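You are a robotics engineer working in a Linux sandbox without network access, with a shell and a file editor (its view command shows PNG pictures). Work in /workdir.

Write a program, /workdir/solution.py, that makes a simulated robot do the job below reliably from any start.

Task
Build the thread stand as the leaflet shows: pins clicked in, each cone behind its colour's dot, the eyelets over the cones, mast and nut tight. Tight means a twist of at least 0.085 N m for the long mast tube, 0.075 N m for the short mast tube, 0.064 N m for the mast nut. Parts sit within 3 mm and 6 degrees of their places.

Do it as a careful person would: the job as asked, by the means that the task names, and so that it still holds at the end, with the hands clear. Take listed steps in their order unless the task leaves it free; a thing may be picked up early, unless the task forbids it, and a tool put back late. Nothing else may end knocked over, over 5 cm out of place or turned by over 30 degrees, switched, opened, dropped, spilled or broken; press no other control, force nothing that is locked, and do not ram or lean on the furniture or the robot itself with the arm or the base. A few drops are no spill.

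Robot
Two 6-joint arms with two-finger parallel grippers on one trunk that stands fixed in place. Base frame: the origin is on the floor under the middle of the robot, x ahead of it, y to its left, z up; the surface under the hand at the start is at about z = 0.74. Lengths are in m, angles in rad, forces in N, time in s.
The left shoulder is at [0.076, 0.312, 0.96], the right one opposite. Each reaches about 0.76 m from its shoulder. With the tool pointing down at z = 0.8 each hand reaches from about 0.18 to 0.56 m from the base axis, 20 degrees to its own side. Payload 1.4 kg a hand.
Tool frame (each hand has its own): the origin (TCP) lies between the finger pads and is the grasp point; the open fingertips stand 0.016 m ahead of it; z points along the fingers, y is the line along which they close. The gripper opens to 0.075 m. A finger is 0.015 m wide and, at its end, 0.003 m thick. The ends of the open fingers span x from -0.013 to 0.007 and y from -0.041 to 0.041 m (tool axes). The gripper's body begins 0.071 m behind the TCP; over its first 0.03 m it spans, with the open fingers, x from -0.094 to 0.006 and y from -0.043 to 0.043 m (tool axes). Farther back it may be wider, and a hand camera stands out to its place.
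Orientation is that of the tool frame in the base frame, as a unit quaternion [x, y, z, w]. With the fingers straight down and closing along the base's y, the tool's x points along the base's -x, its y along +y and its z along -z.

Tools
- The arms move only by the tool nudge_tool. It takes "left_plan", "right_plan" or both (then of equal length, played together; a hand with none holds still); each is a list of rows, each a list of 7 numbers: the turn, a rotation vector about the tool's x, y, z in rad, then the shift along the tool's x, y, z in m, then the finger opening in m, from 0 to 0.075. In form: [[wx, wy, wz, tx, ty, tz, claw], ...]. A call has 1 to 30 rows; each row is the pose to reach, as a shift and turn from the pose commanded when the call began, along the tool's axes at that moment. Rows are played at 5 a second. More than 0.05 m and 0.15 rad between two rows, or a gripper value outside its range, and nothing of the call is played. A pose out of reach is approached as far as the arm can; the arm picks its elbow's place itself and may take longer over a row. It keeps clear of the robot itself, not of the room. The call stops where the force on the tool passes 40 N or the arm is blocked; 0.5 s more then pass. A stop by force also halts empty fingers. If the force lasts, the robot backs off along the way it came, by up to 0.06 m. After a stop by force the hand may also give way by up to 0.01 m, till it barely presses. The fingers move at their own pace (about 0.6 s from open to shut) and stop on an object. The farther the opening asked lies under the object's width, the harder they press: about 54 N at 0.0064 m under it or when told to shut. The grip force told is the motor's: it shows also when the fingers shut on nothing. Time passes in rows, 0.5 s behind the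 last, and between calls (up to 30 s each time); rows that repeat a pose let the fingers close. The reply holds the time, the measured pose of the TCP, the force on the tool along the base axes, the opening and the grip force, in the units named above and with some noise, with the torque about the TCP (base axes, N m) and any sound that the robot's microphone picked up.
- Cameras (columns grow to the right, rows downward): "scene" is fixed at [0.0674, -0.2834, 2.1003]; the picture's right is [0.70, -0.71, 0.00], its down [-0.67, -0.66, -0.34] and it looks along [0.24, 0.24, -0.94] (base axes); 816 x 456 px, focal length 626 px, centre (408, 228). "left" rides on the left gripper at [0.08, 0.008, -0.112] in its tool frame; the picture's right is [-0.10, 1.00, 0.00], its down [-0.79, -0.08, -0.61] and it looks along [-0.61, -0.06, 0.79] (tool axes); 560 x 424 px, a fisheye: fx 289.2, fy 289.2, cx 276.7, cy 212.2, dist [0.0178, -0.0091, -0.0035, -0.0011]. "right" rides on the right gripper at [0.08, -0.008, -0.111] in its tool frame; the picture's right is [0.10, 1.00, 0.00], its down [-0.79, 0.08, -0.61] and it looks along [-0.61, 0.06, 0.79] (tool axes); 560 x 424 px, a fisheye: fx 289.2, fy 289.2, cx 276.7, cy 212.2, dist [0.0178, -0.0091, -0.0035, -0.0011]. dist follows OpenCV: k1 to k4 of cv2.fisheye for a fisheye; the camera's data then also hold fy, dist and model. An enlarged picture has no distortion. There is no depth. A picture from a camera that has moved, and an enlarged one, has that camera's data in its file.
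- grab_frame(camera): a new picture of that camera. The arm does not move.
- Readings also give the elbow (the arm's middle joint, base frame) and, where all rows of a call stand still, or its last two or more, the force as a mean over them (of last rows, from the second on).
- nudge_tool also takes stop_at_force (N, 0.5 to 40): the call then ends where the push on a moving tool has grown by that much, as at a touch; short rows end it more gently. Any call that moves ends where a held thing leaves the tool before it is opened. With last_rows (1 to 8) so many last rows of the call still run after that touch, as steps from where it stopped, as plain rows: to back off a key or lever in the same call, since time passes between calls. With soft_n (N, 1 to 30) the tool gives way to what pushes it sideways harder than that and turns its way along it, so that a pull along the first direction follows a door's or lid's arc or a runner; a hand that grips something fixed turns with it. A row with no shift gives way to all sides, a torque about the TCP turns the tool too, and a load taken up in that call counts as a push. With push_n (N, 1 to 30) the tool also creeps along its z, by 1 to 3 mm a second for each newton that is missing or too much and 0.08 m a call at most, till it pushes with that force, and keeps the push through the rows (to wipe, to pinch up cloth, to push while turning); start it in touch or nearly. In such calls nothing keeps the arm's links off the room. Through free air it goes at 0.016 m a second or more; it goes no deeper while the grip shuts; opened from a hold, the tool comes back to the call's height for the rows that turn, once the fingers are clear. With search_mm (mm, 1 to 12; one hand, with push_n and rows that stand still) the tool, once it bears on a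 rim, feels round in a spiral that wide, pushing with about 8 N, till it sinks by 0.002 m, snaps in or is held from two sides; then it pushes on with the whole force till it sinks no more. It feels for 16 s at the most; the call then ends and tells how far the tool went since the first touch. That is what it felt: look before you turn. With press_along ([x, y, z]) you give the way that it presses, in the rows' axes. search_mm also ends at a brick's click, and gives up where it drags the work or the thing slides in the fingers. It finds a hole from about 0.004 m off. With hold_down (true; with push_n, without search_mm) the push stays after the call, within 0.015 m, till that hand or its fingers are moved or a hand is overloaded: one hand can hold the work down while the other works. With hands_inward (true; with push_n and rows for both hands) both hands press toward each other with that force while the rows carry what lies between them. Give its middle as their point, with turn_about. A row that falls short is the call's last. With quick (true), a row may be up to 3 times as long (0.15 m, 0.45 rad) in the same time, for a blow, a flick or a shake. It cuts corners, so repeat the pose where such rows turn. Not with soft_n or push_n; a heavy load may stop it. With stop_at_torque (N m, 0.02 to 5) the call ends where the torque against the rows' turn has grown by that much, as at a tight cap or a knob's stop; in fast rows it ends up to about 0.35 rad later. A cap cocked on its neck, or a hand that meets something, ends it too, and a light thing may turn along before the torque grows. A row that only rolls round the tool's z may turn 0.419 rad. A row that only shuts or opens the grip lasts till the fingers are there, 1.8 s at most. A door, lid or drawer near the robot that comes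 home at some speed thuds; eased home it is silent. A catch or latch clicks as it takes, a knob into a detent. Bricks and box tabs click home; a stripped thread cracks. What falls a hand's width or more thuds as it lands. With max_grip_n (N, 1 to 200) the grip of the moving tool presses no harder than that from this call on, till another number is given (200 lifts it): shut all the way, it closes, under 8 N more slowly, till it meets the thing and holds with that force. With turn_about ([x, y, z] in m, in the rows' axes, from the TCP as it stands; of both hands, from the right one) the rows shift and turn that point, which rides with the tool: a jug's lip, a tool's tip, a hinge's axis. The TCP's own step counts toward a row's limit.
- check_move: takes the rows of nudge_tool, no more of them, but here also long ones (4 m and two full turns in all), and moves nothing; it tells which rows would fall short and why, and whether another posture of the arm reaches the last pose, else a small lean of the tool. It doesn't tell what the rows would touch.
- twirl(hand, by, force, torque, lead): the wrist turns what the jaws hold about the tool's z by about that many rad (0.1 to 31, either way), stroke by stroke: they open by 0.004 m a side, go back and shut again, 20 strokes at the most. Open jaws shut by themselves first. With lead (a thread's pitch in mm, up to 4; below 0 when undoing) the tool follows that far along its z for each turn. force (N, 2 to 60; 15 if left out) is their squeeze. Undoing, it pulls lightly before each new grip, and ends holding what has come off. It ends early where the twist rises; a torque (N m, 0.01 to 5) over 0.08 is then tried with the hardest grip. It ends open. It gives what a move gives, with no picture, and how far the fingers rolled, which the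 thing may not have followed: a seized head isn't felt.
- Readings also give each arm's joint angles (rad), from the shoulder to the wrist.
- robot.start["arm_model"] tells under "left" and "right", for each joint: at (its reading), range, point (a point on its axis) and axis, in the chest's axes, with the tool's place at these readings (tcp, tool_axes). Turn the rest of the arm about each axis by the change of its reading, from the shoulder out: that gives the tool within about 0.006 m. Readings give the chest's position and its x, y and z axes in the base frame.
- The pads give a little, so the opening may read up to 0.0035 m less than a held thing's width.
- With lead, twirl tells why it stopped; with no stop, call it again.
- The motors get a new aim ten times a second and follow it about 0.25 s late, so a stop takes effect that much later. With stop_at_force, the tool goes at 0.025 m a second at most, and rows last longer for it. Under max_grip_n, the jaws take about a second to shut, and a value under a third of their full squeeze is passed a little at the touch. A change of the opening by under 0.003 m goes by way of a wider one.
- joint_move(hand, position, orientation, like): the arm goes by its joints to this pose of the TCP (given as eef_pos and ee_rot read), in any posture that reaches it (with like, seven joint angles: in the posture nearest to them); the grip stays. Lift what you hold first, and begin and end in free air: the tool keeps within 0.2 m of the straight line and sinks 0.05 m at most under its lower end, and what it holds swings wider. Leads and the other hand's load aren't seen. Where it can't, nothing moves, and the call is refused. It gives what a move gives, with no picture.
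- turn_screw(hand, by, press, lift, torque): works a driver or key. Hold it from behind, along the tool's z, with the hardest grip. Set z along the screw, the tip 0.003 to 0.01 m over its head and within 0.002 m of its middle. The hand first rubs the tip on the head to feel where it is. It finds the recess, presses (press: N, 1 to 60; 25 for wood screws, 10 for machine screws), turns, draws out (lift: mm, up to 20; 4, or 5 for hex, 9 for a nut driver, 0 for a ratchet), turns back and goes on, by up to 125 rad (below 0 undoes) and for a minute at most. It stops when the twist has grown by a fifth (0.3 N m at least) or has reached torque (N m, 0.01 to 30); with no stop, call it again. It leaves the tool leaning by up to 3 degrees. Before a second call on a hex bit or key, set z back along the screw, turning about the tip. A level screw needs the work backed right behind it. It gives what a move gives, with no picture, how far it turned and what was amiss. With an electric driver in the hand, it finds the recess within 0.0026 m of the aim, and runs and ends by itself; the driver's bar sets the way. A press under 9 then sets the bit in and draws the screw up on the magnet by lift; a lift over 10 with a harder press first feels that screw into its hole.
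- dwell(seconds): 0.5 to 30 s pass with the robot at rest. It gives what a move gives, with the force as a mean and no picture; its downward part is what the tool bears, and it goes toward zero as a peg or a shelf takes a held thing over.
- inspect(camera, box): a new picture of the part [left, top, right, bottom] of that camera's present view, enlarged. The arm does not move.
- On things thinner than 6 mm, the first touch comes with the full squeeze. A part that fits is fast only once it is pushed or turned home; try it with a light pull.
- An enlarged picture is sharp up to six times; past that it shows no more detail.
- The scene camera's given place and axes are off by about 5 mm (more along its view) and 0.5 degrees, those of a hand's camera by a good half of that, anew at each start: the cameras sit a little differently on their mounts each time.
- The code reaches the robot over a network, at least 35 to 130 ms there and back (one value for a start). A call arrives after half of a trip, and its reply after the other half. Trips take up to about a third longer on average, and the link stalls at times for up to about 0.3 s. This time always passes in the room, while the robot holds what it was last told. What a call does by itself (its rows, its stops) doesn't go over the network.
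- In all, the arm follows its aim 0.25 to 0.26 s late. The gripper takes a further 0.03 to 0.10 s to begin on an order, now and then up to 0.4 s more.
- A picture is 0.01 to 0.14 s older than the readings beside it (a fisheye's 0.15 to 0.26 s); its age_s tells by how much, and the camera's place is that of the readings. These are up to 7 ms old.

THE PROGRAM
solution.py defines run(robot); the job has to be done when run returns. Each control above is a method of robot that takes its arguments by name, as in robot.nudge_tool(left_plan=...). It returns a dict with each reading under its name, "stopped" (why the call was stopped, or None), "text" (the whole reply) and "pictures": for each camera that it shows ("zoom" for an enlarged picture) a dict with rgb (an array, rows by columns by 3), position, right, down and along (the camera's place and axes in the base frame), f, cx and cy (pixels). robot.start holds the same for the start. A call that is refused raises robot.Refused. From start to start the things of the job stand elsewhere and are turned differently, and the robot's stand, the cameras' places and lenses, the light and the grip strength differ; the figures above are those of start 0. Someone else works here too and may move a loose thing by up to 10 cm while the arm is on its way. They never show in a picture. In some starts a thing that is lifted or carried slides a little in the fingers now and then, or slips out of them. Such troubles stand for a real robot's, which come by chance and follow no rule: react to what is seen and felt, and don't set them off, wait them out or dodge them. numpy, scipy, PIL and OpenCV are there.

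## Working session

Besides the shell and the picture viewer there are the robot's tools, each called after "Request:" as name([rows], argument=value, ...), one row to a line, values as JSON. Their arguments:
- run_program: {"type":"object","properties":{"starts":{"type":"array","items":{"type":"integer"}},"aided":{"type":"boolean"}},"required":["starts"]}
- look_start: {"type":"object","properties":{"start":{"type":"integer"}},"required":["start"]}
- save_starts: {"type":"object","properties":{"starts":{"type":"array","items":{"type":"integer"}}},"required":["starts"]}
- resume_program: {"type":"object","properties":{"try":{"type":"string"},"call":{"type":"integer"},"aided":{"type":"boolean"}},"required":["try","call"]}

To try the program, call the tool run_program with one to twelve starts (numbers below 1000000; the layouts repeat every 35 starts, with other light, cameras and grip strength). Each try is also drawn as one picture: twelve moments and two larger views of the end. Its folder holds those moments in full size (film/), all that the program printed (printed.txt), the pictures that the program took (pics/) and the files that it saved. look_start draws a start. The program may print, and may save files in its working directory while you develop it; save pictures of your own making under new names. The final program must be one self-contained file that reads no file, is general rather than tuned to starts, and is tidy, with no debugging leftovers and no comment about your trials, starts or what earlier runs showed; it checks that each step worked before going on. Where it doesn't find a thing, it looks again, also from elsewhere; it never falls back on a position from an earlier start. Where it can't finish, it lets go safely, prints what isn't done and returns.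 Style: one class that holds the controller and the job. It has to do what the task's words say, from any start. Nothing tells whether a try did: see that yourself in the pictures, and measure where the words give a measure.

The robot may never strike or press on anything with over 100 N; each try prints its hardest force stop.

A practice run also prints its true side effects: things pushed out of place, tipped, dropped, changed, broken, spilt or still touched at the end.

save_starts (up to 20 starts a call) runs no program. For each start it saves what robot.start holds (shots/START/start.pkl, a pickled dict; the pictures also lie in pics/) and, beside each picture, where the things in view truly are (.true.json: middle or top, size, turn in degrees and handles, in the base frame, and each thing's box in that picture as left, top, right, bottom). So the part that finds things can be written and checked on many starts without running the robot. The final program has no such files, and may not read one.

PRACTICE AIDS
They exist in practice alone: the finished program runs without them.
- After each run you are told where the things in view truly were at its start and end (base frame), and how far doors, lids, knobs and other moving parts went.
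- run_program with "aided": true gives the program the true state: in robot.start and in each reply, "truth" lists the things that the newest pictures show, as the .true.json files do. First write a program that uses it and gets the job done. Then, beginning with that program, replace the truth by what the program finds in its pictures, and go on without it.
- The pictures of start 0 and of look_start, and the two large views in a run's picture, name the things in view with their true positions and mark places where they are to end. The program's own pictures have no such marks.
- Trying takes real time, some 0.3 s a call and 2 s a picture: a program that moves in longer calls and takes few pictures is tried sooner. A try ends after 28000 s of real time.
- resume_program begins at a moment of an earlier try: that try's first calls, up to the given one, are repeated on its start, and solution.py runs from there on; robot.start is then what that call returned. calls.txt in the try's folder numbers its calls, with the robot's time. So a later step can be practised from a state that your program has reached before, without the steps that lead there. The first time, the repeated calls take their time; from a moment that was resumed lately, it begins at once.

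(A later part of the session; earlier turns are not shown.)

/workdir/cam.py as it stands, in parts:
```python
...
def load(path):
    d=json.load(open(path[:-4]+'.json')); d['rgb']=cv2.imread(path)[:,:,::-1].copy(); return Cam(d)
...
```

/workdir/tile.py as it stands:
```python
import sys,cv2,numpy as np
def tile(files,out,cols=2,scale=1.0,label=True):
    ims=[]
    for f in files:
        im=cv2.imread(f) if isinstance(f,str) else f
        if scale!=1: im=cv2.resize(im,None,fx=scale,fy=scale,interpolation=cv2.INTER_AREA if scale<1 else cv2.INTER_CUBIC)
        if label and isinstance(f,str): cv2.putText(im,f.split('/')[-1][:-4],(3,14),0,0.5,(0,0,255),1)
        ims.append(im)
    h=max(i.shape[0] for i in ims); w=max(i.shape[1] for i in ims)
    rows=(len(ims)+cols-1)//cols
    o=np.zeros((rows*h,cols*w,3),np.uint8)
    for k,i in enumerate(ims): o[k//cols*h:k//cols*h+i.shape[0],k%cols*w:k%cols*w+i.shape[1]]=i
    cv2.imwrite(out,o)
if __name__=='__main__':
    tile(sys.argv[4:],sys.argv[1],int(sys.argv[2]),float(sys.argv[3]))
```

```bash
cd /workdir; awk '/CHECKPOINT e1 /{p=1} /CHECKPOINT e2/{p=0} p' runs/027_start251/out.txt | grep -v "watch\|stroke" | awk '/feed/{l=$0; next} /PECK/{print l; next} {if(l!~/feed 7.0/)print l; l=""; print}' | cut -c1-170 | grep -v '^$'; echo; awk '/CHECKPOINT e2 /{p=1} /CHECKPOINT e3/{p=0} p' runs/027_start252/out.txt | grep -v "watch\|stroke" | awk '/feed/{l=$0; next} /PECK/{print l; next} {print}' | cut -c1-200;  awk '/CHECKPOINT e5 /{p=1} /CHECKPOINT e6/{p=0} p' runs/027_start247/out.txt | grep -v "watch\|stroke" | awk '/feed/{l=$0; next} /PECK/{print l; next} {print}' | cut -c1-200
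```

```text
CHECKPOINT e1 call 244 t 496.7 cpu 110
short tube t 500.4 call 247 right lean 45 1.2 [] 
  pick right at [  46.2 -248.5  -19. ] axis [ 0.01 -0.    1.  ] fit [1.1 0.1 0.7] 0.62 118
  shut 12.4 56.3 [ 0.   0.3 -0.4] trim [-4.3 -3.7 -3.1] TRUE [-2.9 -1.5  0.3] tilt 0 yaw -90
  hover 0.62 0.0 heading 71
   feed 28.0 [-1.3  0.5 26.8] [-0.1  0. ] [0.8, 0.1, 0.4] [-1.8 -2.3 -0.7]
   guide right long tube [-2.5  0.6 -0.1] 0.57 54
   guide left long tube [-2.2  2.1 -0.2] 0.66 63
   held 2 ([0.4, -0.7, 0.5], [-0.0, 0.2], 0.69, 144) ([0.4, -0.7, 0.5], [-0.0, 0.2], 0.69, 144) TRUE [-2.1 -1.  -0.3] tilt 1 yaw -99
   feed 7.0 [ 1.5 -0.5 10. ] [0.  0.2] [1.4, -0.4, 4.7] [-0.3 -2.5  0.9]
   feed 7.0 [ 0.2  0.4 10.6] [0.1 0.2] [1.7, -0.5, 4.5] [-1.  -2.5  0.9]
   feed 7.0 [ 1.1  1.2 11.3] [-0.1 -0. ] [-0.4, -0.5, 4.2] [-1.  -1.4  0.9]
   feed 7.0 [-0.2  0.6 11.3] [-0.2 -0.1] [0.6, 1.2, 5.8] [-1.  -2.9  0.9]
   feed 7.0 [-0.2  0.1 11.3] [0.2 0. ] [1.1, 1.0, 5.6] [-0.2 -3.5  0.9]
   feed 7.0 [ 1.4  0.7 10.5] [-0.1 -0.1] [-0.7, -0.8, 0.7] [ 0.4 -2.5  0.9]
   feed 7.0 [ 0.7 -0.7 10. ] [0.2 0.2] [-0.6, -0.9, -0.8] [-0.4 -2.8  0.9]
   feed 20.0 [ 0.4  0.6 20.5] [0. 0.] [-1.5, -1.2, -2.0] [-0.5 -2.8  0.9]
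  hover 0.62 0.0 heading 71
   feed 28.0 [-0.7 -0.5 27.3] [0.3 0.2] [2.1, 1.9, 0.2] [-1.1 -2.5  0.9]
   guide right long tube [-1.2 -0.2  0.2] 0.58 54
   guide left long tube [-3.1  3.  -0.9] 0.63 63
   held 2 ([0.3, 0.1, -0.1], [0.2, 0.5], 0.7, 144) ([0.3, 0.1, -0.1], [0.2, 0.5], 0.7, 144) TRUE [-3.8 -0.2 -0.2] tilt 1 yaw -99
   feed 2.0 [-0.9  1.   3.9] [0.6 0. ] [4.3, 1.8, 4.2] [-0.8 -2.4  1. ]
  seen right [-2.3  0.  -1.1] [ 0.6 -0.1  0. ] 0.78 118 TRUE [-3.1 -0.1 -0. ] tilt 0 yaw -143
  tighten left 17 [ 1.4 -0.1 -0.8] 0.72 TRUE [-3.1 -0.1  4. ] tilt 0 yaw -143
  plate left 8 [10.6  1.8 -0. ] 1.47

CHECKPOINT e2 call 454 t 855.8 cpu 139
pin t 861.7 call 457 left lean 45 1.3 [] 
  pick left at [ 57.4 251.5 -16.3] axis [ 0.01 -0.01  1.  ] fit [-3.4 -4.2 -1.1] 0.59 101
  shut 6.6 59.9 [-0.8  0.1 -1. ] trim [-3.7 -1.  -2.9] TRUE [1.6 2.3 0.9] tilt 0 yaw -90
  hover 0.88 0.0 heading -65
   marks left [7, 3] [[-2.0, -4.0, 0.0], [-3.1, -3.9, 0.0]]
   marks right [7, 6] [[-0.3, 2.0, -0.0], [-0.6, 2.6, -0.0]]
   held 2 ([1.3, -2.5, 0.6], [-0.4, -1.0], 0.62, 128) ([1.3, -2.5, 0.6], [-0.4, -1.0], 0.61, 127) TRUE [ 0.8  3.  -2.5] tilt 1 yaw -95
   marks left [3] [[-2.4, -4.0, 0.0]]
   second look [-0.4  0. ]
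   feed 6.0 [ 1.3 -1.2 11.9] [-0.7 -0.1] [-2.1, 2.7, 9.5] [-5.7 -2.7  1. ]
   feed 6.0 [ 1.4 -1.2 11.6] [-0.5 -0.1] [-4.8, 4.5, 8.8] [-5.  -2.6  1. ]
   feed 6.0 [1.1 0.1 9.1] [-0.6 -0.3] [-0.4, 1.7, 4.9] [-5.2 -2.3  1. ]
   feed 6.0 [ 0.9 -1.5  9.2] [-0.8 -0. ] [-0.8, 0.5, 4.3] [-6.5 -2.1  1. ]
   feed 6.0 [ 0.8 -1.4 11.8] [-0.6 -0. ] [-2.7, 2.3, 9.6] [-5.8 -2.7  1. ]
   feed 6.0 [ 1.3 -1.7 11.6] [-0.5 -0.1] [-3.3, 3.8, 10.8] [-5.5 -2.6  1. ]
   feed 6.0 [ 0.6 -1.7 11.8] [-0.3 -0.1] [-2.9, 3.6, 9.9] [-4.4 -3.1  1. ]
  hover 0.92 0.0 heading -65
   marks left [7, 3] [[0.0, -4.3, -0.0], [-1.3, -4.2, 0.0]]
   marks right [7, 6] [[0.1, 1.4, -0.0], [-0.2, 2.1, -0.0]]
   held 2 ([-1.3, 2.6, 1.4], [1.2, -4.0], 0.59, 127) ([-1.3, 2.6, 1.4], [1.2, -4.0], 0.59, 127) TRUE [-1.   3.5 -3.8] tilt 4 yaw -95
   marks left [7, 3] [[-0.2, -4.2, -0.0], [-2.0, -4.3, 0.0]]
   second look [-0.2  0.1]
   press 6.0 2 [-1.7  0.   6.7] [ 0.2 -0.9] [-2.3, 2.4, 9.5]
   heard snap call 549
   press 5.7 4.5 [-2.   0.6  2.4] [ 0.2 -1. ] [-1.8, 2.4, 8.5]
CHECKPOINT e5 call 442 t 812.1 cpu 128
pin t 815.5 call 445 left lean 45 1.1 [] 
  pick left at [ 55.6 202.5 -18.4] axis [ 0.01 -0.    1.  ] fit [ 1.9 -1.4  0.9] 0.53 105
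  shut 6.4 58.0 [ 0.8 -1.1  0.2] trim [-2.7 -0.8 -2.3] TRUE [-1.3  0.6  2.1] tilt 1 yaw -90
  hover 0.55 0.0 heading -90
   marks left [4, 0, 1] [[0.1, -0.7, -0.0], [0.1, -0.7, 0.0], [-0.1, -0.9, 0.0]]
   marks right [4, 0, 1] [[0.6, -1.7, -0.0], [0.7, -1.0, 0.0], [-0.0, -1.1, 0.0]]
   held 2 ([0.2, 2.3, 0.6], [1.2, -0.6], 0.64, 155) ([0.2, 2.4, 0.7], [1.1, -0.7], 0.65, 153) TRUE [-2.6 -0.  -0.9] tilt 1 yaw -109
   marks left [0, 1] [[0.6, -0.6, -0.0], [0.4, -0.8, 0.0]]
   second look [0.5 0.1]
   feed 6.0 [-0.3 -0.7  9.4] [-0.1  0.3] [-1.7, 1.6, 2.7] [-3.5 -0.7 -1.6]
   feed 6.0 [-0.9 -0.1  9.2] [0.1 0.1] [0.8, -0.1, 4.6] [-3.2 -0.3 -1.6]
   press 6.0 2 [-0.3  0.5  6.3] [0.4 0. ] [-2.0, 0.7, 3.9]
   press 5.3 4.5 [-1.   0.6  2.9] [ 0.4 -0. ] [-0.5, 0.6, 7.1]
   press 1.9 5.5 [-1.6  0.5  0.7] [ 0.6 -0.1] [-3.1, 2.3, 12.1]
   heard snap call 491
   press -0.3 6.5 [-1.7  0.5 -2.9] [0.8 0.1] [0.1, 0.4, 11.0]
```

```bash
cd /workdir; cat > /tmp/tq.py <<'E'
import sys; sys.path.insert(0,'/workdir')
from an import *
for run in sys.argv[1:]:
    D=pickle.load(open(f'/workdir/runs/{run}/log.pkl','rb')); L=D['log']; print(run)
    for i,(n,arg,r) in enumerate(L):
        if 'torque' in str(r.get('stopped')):
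            s='left' if 'left_plan' in arg else 'right'
            def head(r): 
                R=Rotation.from_quat(r[s+'_ee_rot']).as_matrix(); return np.degrees(np.arctan2(-R[0,1],R[1,1]))
            def yaws(r): return {t['name'][:6]:t['yaw'] for t in r.get('truth') or [] if t['name'] in('thread guide arm','short mast tube','long mast tube','mast nut') and t['centre'][2]>0.82}
            a,c=L[i-1][2],L[i+1][2]; y0,y1,y2=yaws(a),yaws(r),yaws(c)
            print(' ',i+1,'lim',arg['stop_at_torque'],'grip',r[s+'_finger_force'],'dt %.1f'%(r['t']-a['t']),'tool %.1f'%((head(r)-head(a)+180)%360-180),'Tz',a[s+'_wrist_torque'][2],r[s+'_wrist_torque'][2],{k:(int((y1[k]-y0[k]+180)%360-180),int((y2[k]-y1[k]+180)%360-180)) for k in y1 if k in y0 and k in y2},r['stopped'][:150] if '-v' in sys.argv else r['stopped'][-60:])
E
python /tmp/tq.py 027_start252 027_start247 027_start255 027_start259 027_start267; python - <<'E'
import sys; sys.path.insert(0,'/workdir')
from an import *
L=pickle.load(open('/workdir/runs/027_start252/log.pkl','rb'))['log']; print(L[448][2]['text'][:900])
E
```

```text
027_start252
  365 lim 0.12 grip 29.7 dt 1.8 tool -22.3 Tz 0.05 -0.14 {'long m': (-16, 0)} the amount asked; the commanded pose is now the measured one
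  368 lim 0.25 grip 60.1 dt 0.9 tool -1.2 Tz -0.06 -0.15 {'long m': (3, 0)} the amount asked; the commanded pose is now the measured one
  446 lim 0.12 grip 29.8 dt 1.6 tool -18.6 Tz 0.0 -0.12 {'long m': (-2, 0), 'short ': (-19, 0)} the amount asked; the commanded pose is now the measured one
  449 lim 0.23 grip 59.3 dt 1.0 tool -4.5 Tz -0.03 -0.13 {'long m': (-1, 0), 'short ': (2, 0)} the amount asked; the commanded pose is now the measured one
027_start247
  238 lim 0.12 grip 34.7 dt 1.6 tool -24.7 Tz 0.12 -0.14 {'long m': (-21, 0)} the amount asked; the commanded pose is now the measured one
  241 lim 0.25 grip 58.1 dt 0.9 tool -2.7 Tz 0.01 -0.13 {'long m': (5, 0)} the amount asked; the commanded pose is now the measured one
  318 lim 0.12 grip 28.9 dt 2.5 tool -30.6 Tz 0.02 -0.1 {'long m': (-2, 0), 'short ': (-23, 0)} the amount asked; the commanded pose is now the measured one
  321 lim 0.23 grip 57.9 dt 1.1 tool -9.2 Tz -0.04 -0.1 {'long m': (-4, 0), 'short ': (-1, 0)} the amount asked; the commanded pose is now the measured one
  996 lim 0.09 grip 15.7 dt 2.8 tool -54.4 Tz 0.01 -0.05 {'thread': (0, 0), 'long m': (0, 0), 'short ': (0, 0), 'mast n': (-54, 0)} the amount asked; the commanded pose is now the measured one
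  999 lim 0.12 grip 21.7 dt 0.9 tool -2.6 Tz 0.01 -0.08 {'thread': (-3, 0), 'long m': (0, 0), 'short ': (-3, 0), 'mast n': (-3, 0)} the amount asked; the commanded pose is now the measured one
027_start255
  248 lim 0.12 grip 30.7 dt 1.2 tool -11.9 Tz -0.02 -0.21 {'long m': (-12, 0)} the amount asked; the commanded pose is now the measured one
  251 lim 0.25 grip 55.4 dt 1.1 tool -8.0 Tz -0.06 -0.17 {'long m': (-1, -1)} the amount asked; the commanded pose is now the measured one
  330 lim 0.12 grip 31.9 dt 1.6 tool -18.1 Tz 0.02 -0.16 {'long m': (1, -1), 'short ': (-18, 0)} the amount asked; the commanded pose is now the measured one
  333 lim 0.23 grip 55.1 dt 1.1 tool -9.4 Tz -0.03 -0.14 {'long m': (-4, 0), 'short ': (-3, 0)} the amount asked; the commanded pose is now the measured one
  1035 lim 0.09 grip 14.7 dt 3.7 tool -54.0 Tz 0.02 -0.11 {'thread': (0, 0), 'long m': (0, 0), 'short ': (0, 0), 'mast n': (-54, 0)} the amount asked; the commanded pose is now the measured one
  1038 lim 0.12 grip 19.9 dt 1.5 tool -16.9 Tz 0.01 -0.07 {'thread': (-4, 0), 'long m': (0, 0), 'short ': (-3, -1), 'mast n': (-13, 0)} the amount asked; the commanded pose is now the measured one
027_start259
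  202 lim 0.12 grip 34.4 dt 1.3 tool -12.2 Tz 0.01 -0.1 {'long m': (-10, 0)} the amount asked; the commanded pose is now the measured one
  205 lim 0.25 grip 58.1 dt 1.2 tool -9.3 Tz -0.04 -0.16 {'long m': (-4, 0)} the amount asked; the commanded pose is now the measured one
  281 lim 0.12 grip 28.4 dt 3.2 tool -72.3 Tz -0.01 -0.09 {'long m': (0, 0), 'short ': (-74, 0)} the amount asked; the commanded pose is now the measured one
  284 lim 0.23 grip 58.3 dt 1.2 tool -12.1 Tz -0.03 -0.15 {'long m': (-4, 0), 'short ': (-7, 0)} the amount asked; the commanded pose is now the measured one
  963 lim 0.09 grip 15.3 dt 1.6 tool -17.6 Tz -0.01 -0.03 {'thread': (0, 0), 'long m': (0, 0), 'short ': (0, 0), 'mast n': (-18, 0)} the amount asked; the commanded pose is now the measured one
  966 lim 0.12 grip 22.2 dt 1.0 tool -2.7 Tz 0.0 -0.11 {'thread': (-1, 0), 'long m': (0, 0), 'short ': (0, -1), 'mast n': (-3, 0)} the amount asked; the commanded pose is now the measured one
027_start267
  378 lim 0.12 grip 29.9 dt 1.4 tool -15.5 Tz -0.12 -0.18 {'long m': (-13, 0)} the amount asked; the commanded pose is now the measured one
  381 lim 0.25 grip 55.1 dt 1.2 tool -8.1 Tz -0.07 -0.13 {'long m': (-2, 0)} the amount asked; the commanded pose is now the measured one
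  458 lim 0.12 grip 31.8 dt 1.3 tool -14.2 Tz -0.03 -0.11 {'long m': (0, 0), 'short ': (-15, 0)} the amount asked; the commanded pose is now the measured one
  461 lim 0.23 grip 54.7 dt 1.3 tool -10.4 Tz -0.04 -0.17 {'long m': (-5, 0), 'short ': (-5, 0)} the amount asked; the commanded pose is now the measured one
  1148 lim 0.09 grip 13.9 dt 3.5 tool -50.4 Tz -0.04 -0.04 {'thread': (0, 0), 'long m': (0, 0), 'short ': (0, 0), 'mast n': (-51, 0)} the amount asked; the commanded pose is now the measured one
  1151 lim 0.12 grip 21.2 dt 1.1 tool -6.5 Tz -0.03 -0.11 {'thread': (-2, 0), 'long m': (0, 0), 'short ': (-2, 0), 'mast n': (-7, 0)} the amount asked; the commanded pose is now the measured one
t: 847.6
left_eef_pos: [0.2713, 0.3688, 1.0407]
left_ee_rot: [-0.101, 0.989, 0.013, 0.104]
left_force: [0.3, -0.4, 0.5]
left_wrist_torque: [0.01, 0.01, 0.01]
left_finger_gap: 0.0748
left_finger_force: 0.1
left_joint angles: [-0.305, -0.185, 0.0, 1.733, 1.384, 1.555, -0.101]
left_elbow: [0.0344, 0.2913, 1.2178]
right_eef_pos: [0.4437, 0.0225, 0.9546]
right_ee_rot: [0.696, -0.604, -0.298, -0.249]
right_force: [-3.1, -0.2, -4.3]
right_wrist_torque: [0.21, -0.02, -0.13]
right_finger_gap: 0.0128
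right_finger_force: 59.3
right_joint angles: [0.534, 0.674, 0.0, 1.117, 0.991, 0.843, -1.04]
right_elbow: [0.2191, -0.2065, 1.1653]
right joints allow a turn about the tool's z of: [3.142, -0.873]
chest position: [0.0001, -0.0001, 0.96]
chest axes: [[1.0, 0.0, 0.0], [0.0, 1.0, 0.0], [0.0, 0.0, 1.0]]
stopped in row 3 (right hand): the torque grew by the amount asked; the commanded pose is now the measu
```

```bash
cd /workdir; ls runs
```

```text
002_start1
004_start10
005_start0
006_start12
006_start20
006_start4
007_start4
008_start0
009_start0
010_start0
011_start0
011_start4
012_start0
013_start0
014_start0
015_start0
016_start4
017_start4
018_start4
019_start38
019_start41
019_start42
019_start44
019_start50
019_start52
019_start58
019_start65
020_start38
020_start44
020_start50
020_start63
020_start77
020_start87
021_start100
021_start102
021_start108
021_start109
022_start100
022_start108
022_start110
022_start113
022_start116
022_start118
023_start144
023_start146
023_start147
023_start153
023_start157
023_start162
025_start210
025_start212
025_start213
025_start215
025_start219
025_start220
026_start0
026_start1
026_start4
027_start247
027_start251
027_start252
027_start255
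027_start259
027_start267
```

```bash
cd /workdir; ls runs/01[0-8]_* runs/00[89]_*| grep -v "^$" | tr '\n' ' ' | cut -c1-1500; echo; for r in 015_start0 014_start0 013_start0 010_start0 009_start0; do echo == $r; cat runs/$r/printed.txt | cut -c1-210 | tail -22; done
```

```text
runs/008_start0: cal.pkl calls.txt film film.png hover.pkl log.pkl pics printed.txt solution.py runs/009_start0: calls.txt film film.png five.pkl log.pkl on.pkl pics printed.txt solution.py runs/010_start0: calls.txt film film.png log.pkl pics printed.txt solution.py runs/011_start0: calls.txt film film.png out.pkl pics printed.txt solution.py runs/011_start4: calls.txt film film.png out.pkl pics printed.txt solution.py runs/012_start0: calls.txt film film.png out.txt pics printed.txt solution.py runs/013_start0: calls.txt film film.png log.pkl pics printed.txt short_hover.pkl short_on.pkl short_picked.pkl solution.py runs/014_start0: calls.txt film film.png log.pkl mast.pkl out.txt pics pin_hover.pkl pin_in.pkl printed.txt solution.py runs/015_start0: calls.txt cone_on.pkl film film.png holder_hover.pkl holder_on.pkl log.pkl out.txt pics printed.txt solution.py runs/016_start4: arm_on.pkl calls.txt film film.png log.pkl mast.pkl nut_on.pkl out.txt pics printed.txt solution.py runs/017_start4: calls.txt film film.png log.pkl nut_on.pkl out.txt over.pkl pics printed.txt solution.py tight.pkl runs/018_start4: calls.txt film film.png log.pkl out.txt pics printed.txt seated.pkl solution.py 

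== 015_start0
== 014_start0
== 013_start0
at grasp t 259.7 tool [  45.4 -249.5   49.7] aim [  47.4 -249.7   49.5] F [-2.8, -0.6, 0.2] T [0.0, 0.03, 0.0] gap 39.7 0.0 
shut t 261.1 tool [  46.  -250.2   49.6] aim [  47.4 -249.7   49.5] F [-2.0, 0.2, -0.4] T [0.01, -0.01, 0.02] gap 12.9 53.9 
   >> right joints allow a turn about the tool's z of: [2.269, -1.92]
lifted t 262.8 tool [  45.4 -249.9   81.2] aim [  47.4 -249.7   84.5] F [-0.6, 0.2, -1.7] T [0.0, -0.05, -0.01] gap 12.8 54.6 
   >> right joints allow a turn about the tool's z of: [2.269, -1.92]
model [  44.3 -249.7   13.6] truth (array([  45., -250.,   13.]), -90.0, 1)
CHECKPOINT short_picked call 81 t 262.8
   anchor right long tube [0.3 0.9 1.1] 0.59 43
   anchor left long tube [ 1.8  2.8 -1.9] 0.68 55
   line_up 2 [-0.  -1.7  0.3] at [ 42.5  -4.8 133.9] axis [0.6 1.5] 0.73 133
truth (array([ 42.,  -4., 134.]), -60.0, 1)
CHECKPOINT short_hover call 86 t 272.3
   lower 5.0 [ 1.  -0.3  5.4] [1.0, 0.0, -0.2] 
   lower 3.0 [0.  0.1 2.3] [1.2, 0.3, 0.2] 
   lower 1.0 [0.7 0.4 1.2] [0.1, 0.3, 1.0] 
   lower -2.0 [ 0.4  0.7 -2.1] [0.9, -0.2, 0.2] 
   lower -5.0 [-0.2 -0.3 -6.4] [1.6, 1.1, -0.2] 
   lower -8.0 [ 0.5  0.6 -7.8] [1.5, 0.6, 2.2] 
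   lower -11.0 [ 1.2  0.8 -8.1] [0.0, -1.0, 6.4] 
   lower -14.0 [ 2.3  0.  -8.9] [-0.7, -0.9, 6.9] 
truth (array([ 45.,   0., 119.]), -60.0, 0)
CHECKPOINT short_on call 95 t 281.4
== 010_start0
grip 13 turned t 136.3 tool [39.8  1.2 91.7] aim [45.  0. 95.] F [-4.9, -1.3, 0.5] T [0.17, -0.12, 0.08] gap 16.5 13.0 
   Tz [-0.01, -0.01] truth (array([44. ,  0. ,  1.5]), -53.0, 0)
grip 6 turned t 147.0 tool [40.2  1.1 91.8] aim [45.  0. 95.] F [-3.8, -2.0, -0.6] T [0.14, -0.12, 0.07] gap 16.3 10.1 
   Tz [0.02, 0.04] truth (array([44. ,  0. ,  1.5]), -152.0, 0)
grip 13 turned t 157.9 tool [40.6  1.3 91.1] aim [45.  0. 95.] F [-4.4, -2.1, 0.1] T [0.19, -0.07, 0.1] gap 16.4 12.8 
   Tz [0.0, 0.0] truth (array([44. ,  0. ,  0.5]), 111.0, 0)
grip 13 turned t 168.6 tool [40.9  0.8 92.3] aim [45.  0. 95.] F [-3.6, -0.7, -0.7] T [-0.02, 0.07, 0.01] gap 16.3 13.7 
   Tz [0.02, 0.06] truth (array([44. ,  0. ,  0.5]), 10.0, 0)
grip 13 turned t 179.4 tool [39.9  1.5 91.4] aim [45.  0. 95.] F [-0.6, 0.1, -0.2] T [0.12, 0.02, 0.13] gap 16.5 13.8 
   Tz [0.06, 0.09] truth (array([44. ,  0. ,  0.5]), -77.0, 0)
grip 14 turned t 189.9 tool [41.3  1.1 92. ] aim [45.  0. 95.] F [-4.5, -2.5, -0.3] T [0.17, -0.07, 0.09] gap 16.7 14.4 
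   Tz [0.09, 0.1] truth (array([44. ,  0. ,  0.5]), -85.0, 0)
grip 26 turned t 200.5 tool [40.3  1.3 92.6] aim [45.  0. 95.] F [-2.4, -1.8, 0.1] T [0.23, 0.03, 0.19] gap 16.2 26.7 
   Tz [0.14, 0.14] truth (array([44. ,  0. ,  0.5]), -85.0, 0)
grip 27 turned t 211.5 tool [40.4  1.6 92.1] aim [45.  0. 95.] F [-5.0, -2.5, 0.7] T [0.3, 0.03, 0.25] gap 16.3 26.0 
   Tz [0.17, 0.14] truth (array([45. ,  0. ,  0.5]), -85.0, 0)
grip 32 turned t 222.4 tool [42.4  0.8 93.6] aim [45.  0. 95.] F [-3.9, -3.2, 1.2] T [0.29, -0.07, 0.27] gap 16.1 31.6 
   Tz [0.16, 0.1] truth (array([45. ,  0. ,  0.5]), -85.0, 0)
grip 54 turned t 232.3 tool [40.7  2.5 93.3] aim [45.  0. 95.] F [-3.2, -2.9, -0.5] T [0.37, 0.01, 0.4] gap 16.0 54.1 
   Tz [0.27, 0.28] truth (array([45. ,  0. ,  0.5]), -85.0, 0)
grip 54 turned t 242.4 tool [44.   1.  93.8] aim [45.  0. 95.] F [-2.1, -2.6, 0.4] T [0.1, 0.01, 0.26] gap 16.1 53.8 
   Tz [0.23, 0.26] truth (array([45. ,  0. ,  0.5]), -85.0, 0)
== 009_start0
open t 75.0 tool [41.7  1.3 91.7] aim [45.   6.1 97.3] F [1.3, 0.4, -0.4] T [0.0, 0.01, 0.02] gap 28.3 0.0 
   truth (array([44. ,  0. ,  4.5]), 152.0, 0)
shut t 80.0 tool [43.7  1.5 92.7] aim [45.   6.1 97.3] F [1.7, 0.5, 0.5] T [-0.03, 0.06, 0.01] gap 16.4 14.1 
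turned t 83.1 tool [43.3  2.  91.5] aim [45.   6.1 97.3] F [-4.7, -2.5, 4.4] T [0.24, -0.13, 0.07] gap 16.5 14.6 
   >> right joints allow a turn about the tool's z of: [1.396, -2.793]
   truth (array([44. ,  0. ,  3.5]), 62.0, 0)
open t 84.8 tool [42.   0.7 88.4] aim [45.   6.1 91.5] F [-0.6, -0.1, 0.2] T [0.0, 0.0, -0.01] gap 28.6 0.1 
   truth (array([44. ,  0. ,  3.5]), 62.0, 0)
shut t 89.8 tool [43.9  0.8 86.5] aim [45.   6.1 91.5] F [2.9, 0.5, 0.3] T [-0.05, 0.02, 0.03] gap 16.1 12.5 
turned t 92.8 tool [43.2  2.1 85. ] aim [45.   6.1 91.5] F [-4.5, -3.7, 4.3] T [0.21, -0.02, 0.01] gap 16.2 13.4 
   >> right joints allow a turn about the tool's z of: [1.396, -2.793]
   truth (array([44. ,  0. ,  3.5]), -29.0, 0)
open t 94.4 tool [42.1  0.8 82. ] aim [45.   6.1 85. ] F [-2.0, -1.1, 0.1] T [-0.04, -0.01, -0.03] gap 28.2 0.2 
   truth (array([44. ,  0. ,  3.5]), -29.0, 0)
shut t 99.4 tool [43.5  1.2 81.1] aim [45.   6.1 85. ] F [3.0, 1.0, 1.6] T [-0.05, 0.05, 0.02] gap 16.4 12.9 
turned t 102.5 tool [42.8  2.6 80.2] aim [45.   6.1 85. ] F [-1.1, 0.1, 4.9] T [0.22, 0.04, 0.07] gap 16.5 14.4 
   >> right joints allow a turn about the tool's z of: [1.396, -2.793]
   truth (array([44. ,  0. ,  2.5]), -119.0, 0)
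open t 104.0 tool [42.2  1.1 78. ] aim [45.   6.1 80.2] F [-0.4, -0.5, 0.5] T [-0.04, 0.04, -0.01] gap 28.6 0.1 
   truth (array([44. ,  0. ,  2.5]), -119.0, 0)
shut t 109.2 tool [43.5  2.2 75.1] aim [45.   6.1 80.2] F [0.5, 0.1, 0.6] T [0.01, -0.03, -0.02] gap 16.3 13.2 
CHECKPOINT five call 70 t 109.2
```

```bash
cd /workdir; grep -v "feed\|stroke\|  press\|marks\|watch" runs/027_start267/out.txt | grep -B4 -A5 '!!' | cut -c1-230; grep -v "feed\|stroke\|  press\|marks\|watch" runs/027_start255/out.txt | awk '/CHECKPOINT e6/{p=1} /CHECKPOINT e10/{p=0} p' | cut -c1-200
```

```text
   cand cone yellow [ -52. -265.   32.] 0 0.66 TRUE [-2.6  0.3  0. ] tilt 0 yaw -90
   cand cone green [-138. -180.   32.] 0 0.55 TRUE [-1.8  0.2  0. ] tilt 0 yaw -90
   !! call 74 right hand out of reach, approached as far as the arm can: row 16 (row 16: the arm would meet the robot's body; short by 0.002 m and 0.122 rad)
    closer ['right'] 3 [-138.2 -180.9   36.2] 0 0.54 TRUE [-1.8  0.9 -4.2] tilt 0 yaw -90
   cand cone red [-137. -266.   32.] 0 0.67 TRUE [-2.9  1.4  0. ] tilt 0 yaw -90
   cand cone blue [ -53. -181.   32.] 0 0.6 TRUE [-2.3  1.1  0. ] tilt 0 yaw -90
    closer ['right'] 3 [ -53.7 -180.3   33.5] 1 0.59 TRUE [-1.3  0.3 -1.5] tilt 0 yaw -90
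   cand holder None [115. 357. -12.] 0 0.7 TRUE [-0.5  0.2  0.2] tilt 0 yaw -113
   cand holder None [ 52. 338.  -7.] 20 0.61 TRUE [-0.7  0.2  0.4] tilt 20 yaw 75
    closer ['left'] 3 [ 52.  337.3  -9. ] 19 0.38 TRUE [-1.   0.7  2. ] tilt 20 yaw 75
   cand holder None [151. 264. -12.] 0 0.6 TRUE [2.1 0.6 0.2] tilt 0 yaw 31
   cand holder None [-167.  334.   -3.] 22 0.54 TRUE [-4.2 -3.2 -2. ] tilt 30 yaw -23
   !! call 103 left hand out of reach, approached as far as the arm can: row 7 (row 7: the arm would meet the robot's body; short by 0.003 m and 0.122 rad)
   !! call 107 left hand out of reach, approached as far as the arm can: row 7 (row 7: the arm would meet the robot's body; short by 0.002 m and 0.14 rad)
    closer ['left'] 3 [-171.1  330.5   -4.7] 29 0.42 TRUE [ 0.1  0.5 -0.3] tilt 30 yaw -23
   cand nut None [-162.  344.  -16.] 76 0.4 TRUE [237.1 -63.5   5.4] tilt 0 yaw -90
    closer ('left', 'right') 0 [-162.1  343.5  -16.4] 75 0.00 TRUE [237.1 -63.5   5.4] tilt 0 yaw -90
   cand arm None [-118.    0.   -2.] 0 0.82 TRUE [-0.1 -0.1 -0.7] tilt 0 yaw -90
   cand long tube None [  47. -180.   44.] 1 0.49 TRUE [-2.2 -0.3  1.1] tilt 0 yaw -90
    closer ['right'] 3 [  47.2 -179.9   44.3] 1 0.48 TRUE [-2.2 -0.1  0.7] tilt 0 yaw -90
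   cand short tube None [-174. -184.   33.] 4 0.38 TRUE [219.2 -66.2   0.6] tilt 0 yaw -90
    closer ['right'] 3 [-173.9 -182.6   32.7] 7 0.13 TRUE [218.9 -67.4   1.3] tilt 0 yaw -90
   cand short tube None [-174. -231.   35.] 1 0.36 TRUE [219.  -18.7  -1. ] tilt 0 yaw -90
   !! call 133 right hand out of reach, approached as far as the arm can: row 7 (row 7: the arm would meet the robot's body; short by 0.002 m and 0.087 rad)
   !! call 134 right hand out of reach, approached as far as the arm can: row 1 (row 1: the arm would meet the robot's body; short by 0.002 m and 0.14 rad)
   !! call 135 right hand out of reach, approached as far as the arm can: row 1 (row 1: the arm would meet the robot's body; short by 0.005 m and 0.14 rad)
   !! call 136 right hand out of reach, approached as far as the arm can: row 1 (row 1: the arm would meet the robot's body; short by 0.003 m and 0.14 rad)
   !! call 137 right hand out of reach, approached as far as the arm can: row 1 (row 1: the arm would meet the robot's body; short by 0.002 m and 0.14 rad)
   !! call 138 right hand out of reach, approached as far as the arm can: row 1 (row 1: the arm would meet the robot's body; short by 0.003 m and 0.14 rad)
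    closer ['right'] 1 [-176.5 -229.7   35.4] 2 0.15 TRUE [221.5 -20.3  -1.4] tilt 0 yaw -90
   cand pin None [ 57. 204.  28.] 1 0.54 TRUE [-1.6  0.4  4.5] tilt 0 yaw -90
    closer ['left'] 3 [ 57.  202.8  28.7] 1 0.49 TRUE [-2.   1.2  3.3] tilt 0 yaw -90
   cand pin None [  6. 228.  28.] 1 0.53 TRUE [-1.5  0.2  3.6] tilt 0 yaw -90
    closer ['left'] 3 [  7.1 227.5  30.2] 1 0.54 TRUE [-2.1  0.5  1.8] tilt 0 yaw -90
--
   cand pin None [-184. -134.   32.] 3 0.33 TRUE [189.3 314.4   0. ] tilt 0 yaw -90
    closer ['right'] 3 [-182.1 -159.3   32.1] 0 0.15 TRUE [187.1 339.3  -0.1] tilt 0 yaw -90
   cand nut None [ 77. 281. -13.] 0 0.63 TRUE [-1.6 -0.6  2. ] tilt 0 yaw -90
   cand short tube None [-174. -184.   33.] 4 0.38 TRUE [219.2 -66.2   0.6] tilt 0 yaw -90
   !! call 199 right hand out of reach, approached as far as the arm can: row 16 (row 16: the arm would meet the robot's body; short by 0.003 m and 0.105 rad)
   !! call 203 right hand out of reach, approached as far as the arm can: row 10 (row 10: the arm would meet the robot's body; short by 0.003 m and 0.14 rad)
    closer ['right'] 3 [-173.5 -184.2   33.9] 3 0.07 TRUE [218.5 -65.8   0.1] tilt 0 yaw -90
   cand short tube None [-174. -231.   35.] 1 0.36 TRUE [219.  -18.7  -1. ] tilt 0 yaw -90
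   !! call 210 right hand out of reach, approached as far as the arm can: row 16 (row 16: the arm would meet the robot's body; short by 0.005 m and 0.175 rad)
   !! call 211 right hand out of reach, approached as far as the arm can: row 1 (row 1: the arm would meet the robot's body; short by 0.007 m and 0.087 rad)
   !! call 212 right hand out of reach, approached as far as the arm can: row 2 (row 2: the arm would meet the robot's body; short by 0.004 m and 0.14 rad)
   !! call 213 right hand out of reach, approached as far as the arm can: row 1 (row 1: the arm would meet the robot's body; short by 0.002 m and 0.122 rad)
   !! call 214 right hand out of reach, approached as far as the arm can: row 1 (row 1: the arm would meet the robot's body; short by 0.005 m and 0.017 rad)
   !! call 215 right hand out of reach, approached as far as the arm can: row 1 (row 1: the arm would meet the robot's body; short by 0.002 m and 0.087 rad)
    closer ['right'] 1 [-169.2 -231.3   35.8] 0 0.05 TRUE [214.2 -18.7  -1.8] tilt 0 yaw -90
   cand pin None [  47. -253.   30.] 2 0.4 TRUE [-42.  432.7   1.9] tilt 0 yaw -90
    closer ['right'] 3 [  46.5 -248.7   28.1] 1 0.28 TRUE [-41.5 428.7   3.9] tilt 0 yaw -90
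   cand pin None [-185. -114.   31.] 3 0.34 TRUE [189.7 294.    0.8] tilt 0 yaw -90
   !! call 228 right hand out of reach, approached as far as the arm can: row 15 (row 15: the arm would meet the robot's body; short by 0.005 m and 0.157 rad)
   !! call 229 right hand out of reach, approached as far as the arm can: row 1 (row 1: the arm would meet the robot's body; short by 0.005 m and 0.122 rad)
   !! call 230 right hand out of reach, approached as far as the arm can: row 1 (row 1: the arm would meet the robot's body; short by 0.006 m and 0.14 rad)
   !! call 231 right hand out of reach, approached as far as the arm can: row 1 (row 1: the arm would meet the robot's body; short by 0.004 m and 0.122 rad)
   !! call 232 right hand out of reach, approached as far as the arm can: row 1 (row 1: the arm would meet the robot's body; short by 0.005 m and 0.14 rad)
   !! call 233 right hand out of reach, approached as far as the arm can: row 1 (row 1: the arm would meet the robot's body; short by 0.005 m and 0.14 rad)
    closer ['right'] 1 [-184.5 -113.9   31.3] 2 0.06 TRUE [189.5 293.9   0.7] tilt 0 yaw -90
   cand pin None [-184. -134.   32.] 3 0.33 TRUE [189.3 314.4   0. ] tilt 0 yaw -90
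    closer ['right'] 3 [-184.6 -134.3   32.4] 0 0.13 TRUE [189.6 314.3  -0.4] tilt 0 yaw -90
   cand short tube None [  48. -251.   32.] 1 0.43 TRUE [-2.7  0.7  2.4] tilt 0 yaw -90
    closer ['right'] 3 [  46.2 -251.1   33.5] 1 0.57 TRUE [-1.2  1.1  0.5] tilt 0 yaw -90
--
  pick left at [115.5 356.8 -29. ] axis [-0.  0.  1.] fit [ 0.7  0.4 -2.7] 0.59 73
  shut 32.4 27.4 [-0.3  1.   0.1] trim [ 1.6 -0.2  0.1] TRUE [-0.7 -0.2  2.8] tilt 0 yaw -113
  hover 1.06 0.0 heading -70
   guide left pin [-0.8 -0.7  0.1] 0.44 48
   !! call 644 right hand out of reach, approached as far as the arm can: row 20 (row 20: the arm would meet the robot's body; short by 0.02 m and 0.105 rad)
   guide right pin [ 0.2 -1.  -0.1] 0.5 71
   held 2 ([1.1, -1.6, -2.3], [0.1, 0.6], 0.61, 98) ([1.1, -1.6, -2.3], [0.0, 0.7], 0.62, 98) TRUE [-1.6  0.5 -0.6] tilt 1 yaw -110
  seen left [ 1.  -2.3 -0.1] [-0.5  0.3  0. ] 0.57 59 TRUE [-1.3  0.5  1.2] tilt 1 yaw -110
CHECKPOINT e7 call 669 t 1158.2 cpu 160
holder t 1164.7 call 672 left lean 45 3.7 [] 
--
CHECKPOINT e9 call 751 t 1277.0 cpu 172
holder t 1281.4 call 754 left lean 37 3.1 [array([-65.4, 196.8,  -9.7])] ROUGH
  pick left at [-171.5  322.4  -19.4] axis [0.03 0.48 0.87] fit [-0.9  1.9 -1. ] 0.31 50
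  shut 35.3 26.5 [-0.3  0.8 -0.1] trim [1.6 1.9 0.2] TRUE [0.7 1.8 4.5] tilt 5 yaw -29
   !! call 767 t 1300.8 stopped in row 5 (left hand): the held thing left the tool; the commanded pose is now the measured one
   cand holder None [-89. 283.  -1.] 0 0.54 TRUE [-0.1 -0.7  0.2] tilt 0 yaw -37
    closer ['left'] 3 [-88.9 282.3   0.1] 0 0.30 TRUE [-0.1 -0.3 -1.1] tilt 0 yaw -37
holder t 1333.2 call 789 left lean 45 1.8 [] 
  pick left at [-88.7 282.3 -16.8] axis [-0.01  0.    1.  ] fit [-0.2 -2.5 -0.9] 0.79 68
  shut 34.6 27.1 [-0.2  0.2 -0.2] trim [-0.1  0.9  0.2] TRUE [-0.9  2.4 -0.2] tilt 0 yaw -37
--
   held 2 ([0.7, -0.6, -0.9], [-1.0, 0.7], 0.7, 240) ([0.7, -0.6, -0.9], [-1.0, 0.7], 0.7, 240) TRUE [-3.6 -1.8  0.5] tilt 2 yaw -90
  seen right [ 0.4  3.7 -0.1] [ 0.6  0.9 -0. ] 0.73 118 TRUE [-1.3  0.5 -0. ] tilt 0 yaw -91
CHECKPOINT e11 call 875 t 1441.0 cpu 191
red cone t 1444.8 call 878 right lean 0 2.9 [] 
   !! call 879 right hand out of reach, approached as far as the arm can: row 5 (row 5: the arm would meet the robot's body; short by 0.006 m and 0.017 rad)
red cone t 1449.9 call 882 right lean 0 3.0 [] 
  pick right at [-137.1 -266.4  -18. ] axis [0. 0. 1.] fit [-1.7  0.7  1.2] 0.71 88
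  shut 41.2 27.2 [ 1.2 -0.6  0.1] trim [3.  0.5 3.1] TRUE [-3.4 -0.8 -1.2] tilt 1 yaw -90
  hover 1.43 0.0 heading 150
   guide right holder [ 0.4  0.8 -0.1] 0.58 22
CHECKPOINT e6 call 495 t 926.2 cpu 138
holder t 929.8 call 498 left lean 30 2.4 [] 
  pick left at [119.2 334.3 -26.7] axis [0.07 0.23 0.97] fit [ 0.1 -0.9 -0.2] 0.02 73
   cand holder None [182. 333.  -8.] 17 0.54 TRUE [ 4.2  0.9 -4.4] tilt 0 yaw 159
    closer ['left'] 3 [187.1 333.  -16.9] 1 0.52 TRUE [-1.1  1.   4.9] tilt 0 yaw 159
holder t 976.0 call 521 left lean 30 2.5 [] 
  pick left at [-60.1 209.9 -18. ] axis [-0. -0.  1.] fit [ 1.3 -3.7 -2. ] 0.59 71
  shut 33.5 26.9 [-0.3  0.  -0.9] trim [ 2.6 -0.2 -2.4] TRUE [-2.6  1.7  2.2] tilt 0 yaw 49
  hover 1.08 0.0 heading -70
   guide left pin [ 1.8  0.6 -0. ] 0.53 44
   guide right pin [ 1.5 -0.1  0.1] 0.57 69
   held 2 ([-0.3, 1.7, 2.3], [0.8, 0.1], 0.53, 101) ([-0.3, 1.7, 2.6], [0.6, 1.5], 0.54, 99) TRUE [-3.6  0.3  0.5] tilt 0 yaw 59
  seen left [2.  2.  0.1] [-1.2  0.3 -0. ] 0.57 58 TRUE [-0.3  0.9  0.2] tilt 1 yaw 59
CHECKPOINT e7 call 561 t 1031.5 cpu 163
holder t 1036.4 call 564 left lean 52 2.8 [] 
  pick left at [ 23.9 317.5 -18. ] axis [0. 0. 1.] fit [ 1.8 -0.6 -0.3] 0.41 68
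  shut 32.9 26.4 [ 1.3  1.1 -0.8] trim [ 4.5  0.4 -1.3] TRUE [-0.5  0.   0.5] tilt 0 yaw -95
  hover 1.35 0.0 heading 0
   guide left pin [ 0.5 -1.2  0.2] 0.63 53
   guide right pin [1.4 0.4 0.4] 0.52 26
   held 2 ([-0.5, -0.1, -2.2], [1.2, 0.2], 0.73, 87) ([-0.5, -0.1, -2.2], [1.2, 0.2], 0.73, 87) TRUE [-2.2  1.6 -0.1] tilt 0 yaw -46
  seen left [ 0.5 -1.1 -0.4] [1.3 0.4 0. ] 0.72 59 TRUE [-0.4  0.9  0.2] tilt 2 yaw -45
CHECKPOINT e8 call 606 t 1094.2 cpu 170
holder t 1098.5 call 609 left lean 52 2.7 [] 
  pick left at [186.7 333.  -33.8] axis [0.02 0.   1.  ] fit [ 0.3  1.4 -1.8] 0.77 69
  shut 32.9 26.6 [ 0.6  0.7 -0.6] trim [ 4.7 -0.4 -0.7] TRUE [-0.5  1.5  6.7] tilt 0 yaw 159
  hover 1.27 0.0 heading 0
   guide left pin [0.8 3.3 0.2] 0.68 52
   guide right pin [ 0.9 -0.6 -0.6] 0.58 25
   held 2 ([0.6, 0.4, 2.6], [0.2, -0.5], 0.6, 80) ([0.6, 0.4, 2.6], [0.2, -0.5], 0.6, 80) TRUE [-3.   0.4 -1.9] tilt 1 yaw 169
  seen left [-0.2 -0.3 -0.3] [0.2 1.1 0. ] 0.74 60 TRUE [0.5 1.9 0.2] tilt 0 yaw 170
CHECKPOINT e9 call 649 t 1153.4 cpu 177
holder t 1156.9 call 652 left lean 25 3.5 [] 
  pick left at [-209.1  218.7  -29. ] axis [-0.  0.  1.] fit [ 2.  -0.7  0.3] 0.3 40
  shut 32.8 26.7 [ 1.4 -0.2 -0.3] trim [ 5.   1.9 -1.7] TRUE [-1.6 -0.1 -0.2] tilt 0 yaw -167
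  hover 0.74 0.0 heading 80
   guide left pin [0. 0. 0.] 0.0 0
   held 1 ([-0.0, 0.0, 2.0], [-1.8, 1.1], 0.47, 38) ([-0.1, 0.0, 1.9], [-0.9, 0.8], 0.46, 38) TRUE [-3.6  1.4  0.9] tilt 6 yaw -87
   PECK
   PECK
   WIGGLE
  seen left [1.8 3.4 0.4] [ 0.  -0.3 -0. ] 0.63 40 TRUE [-0.6  1.9  0.2] tilt 0 yaw -86
```

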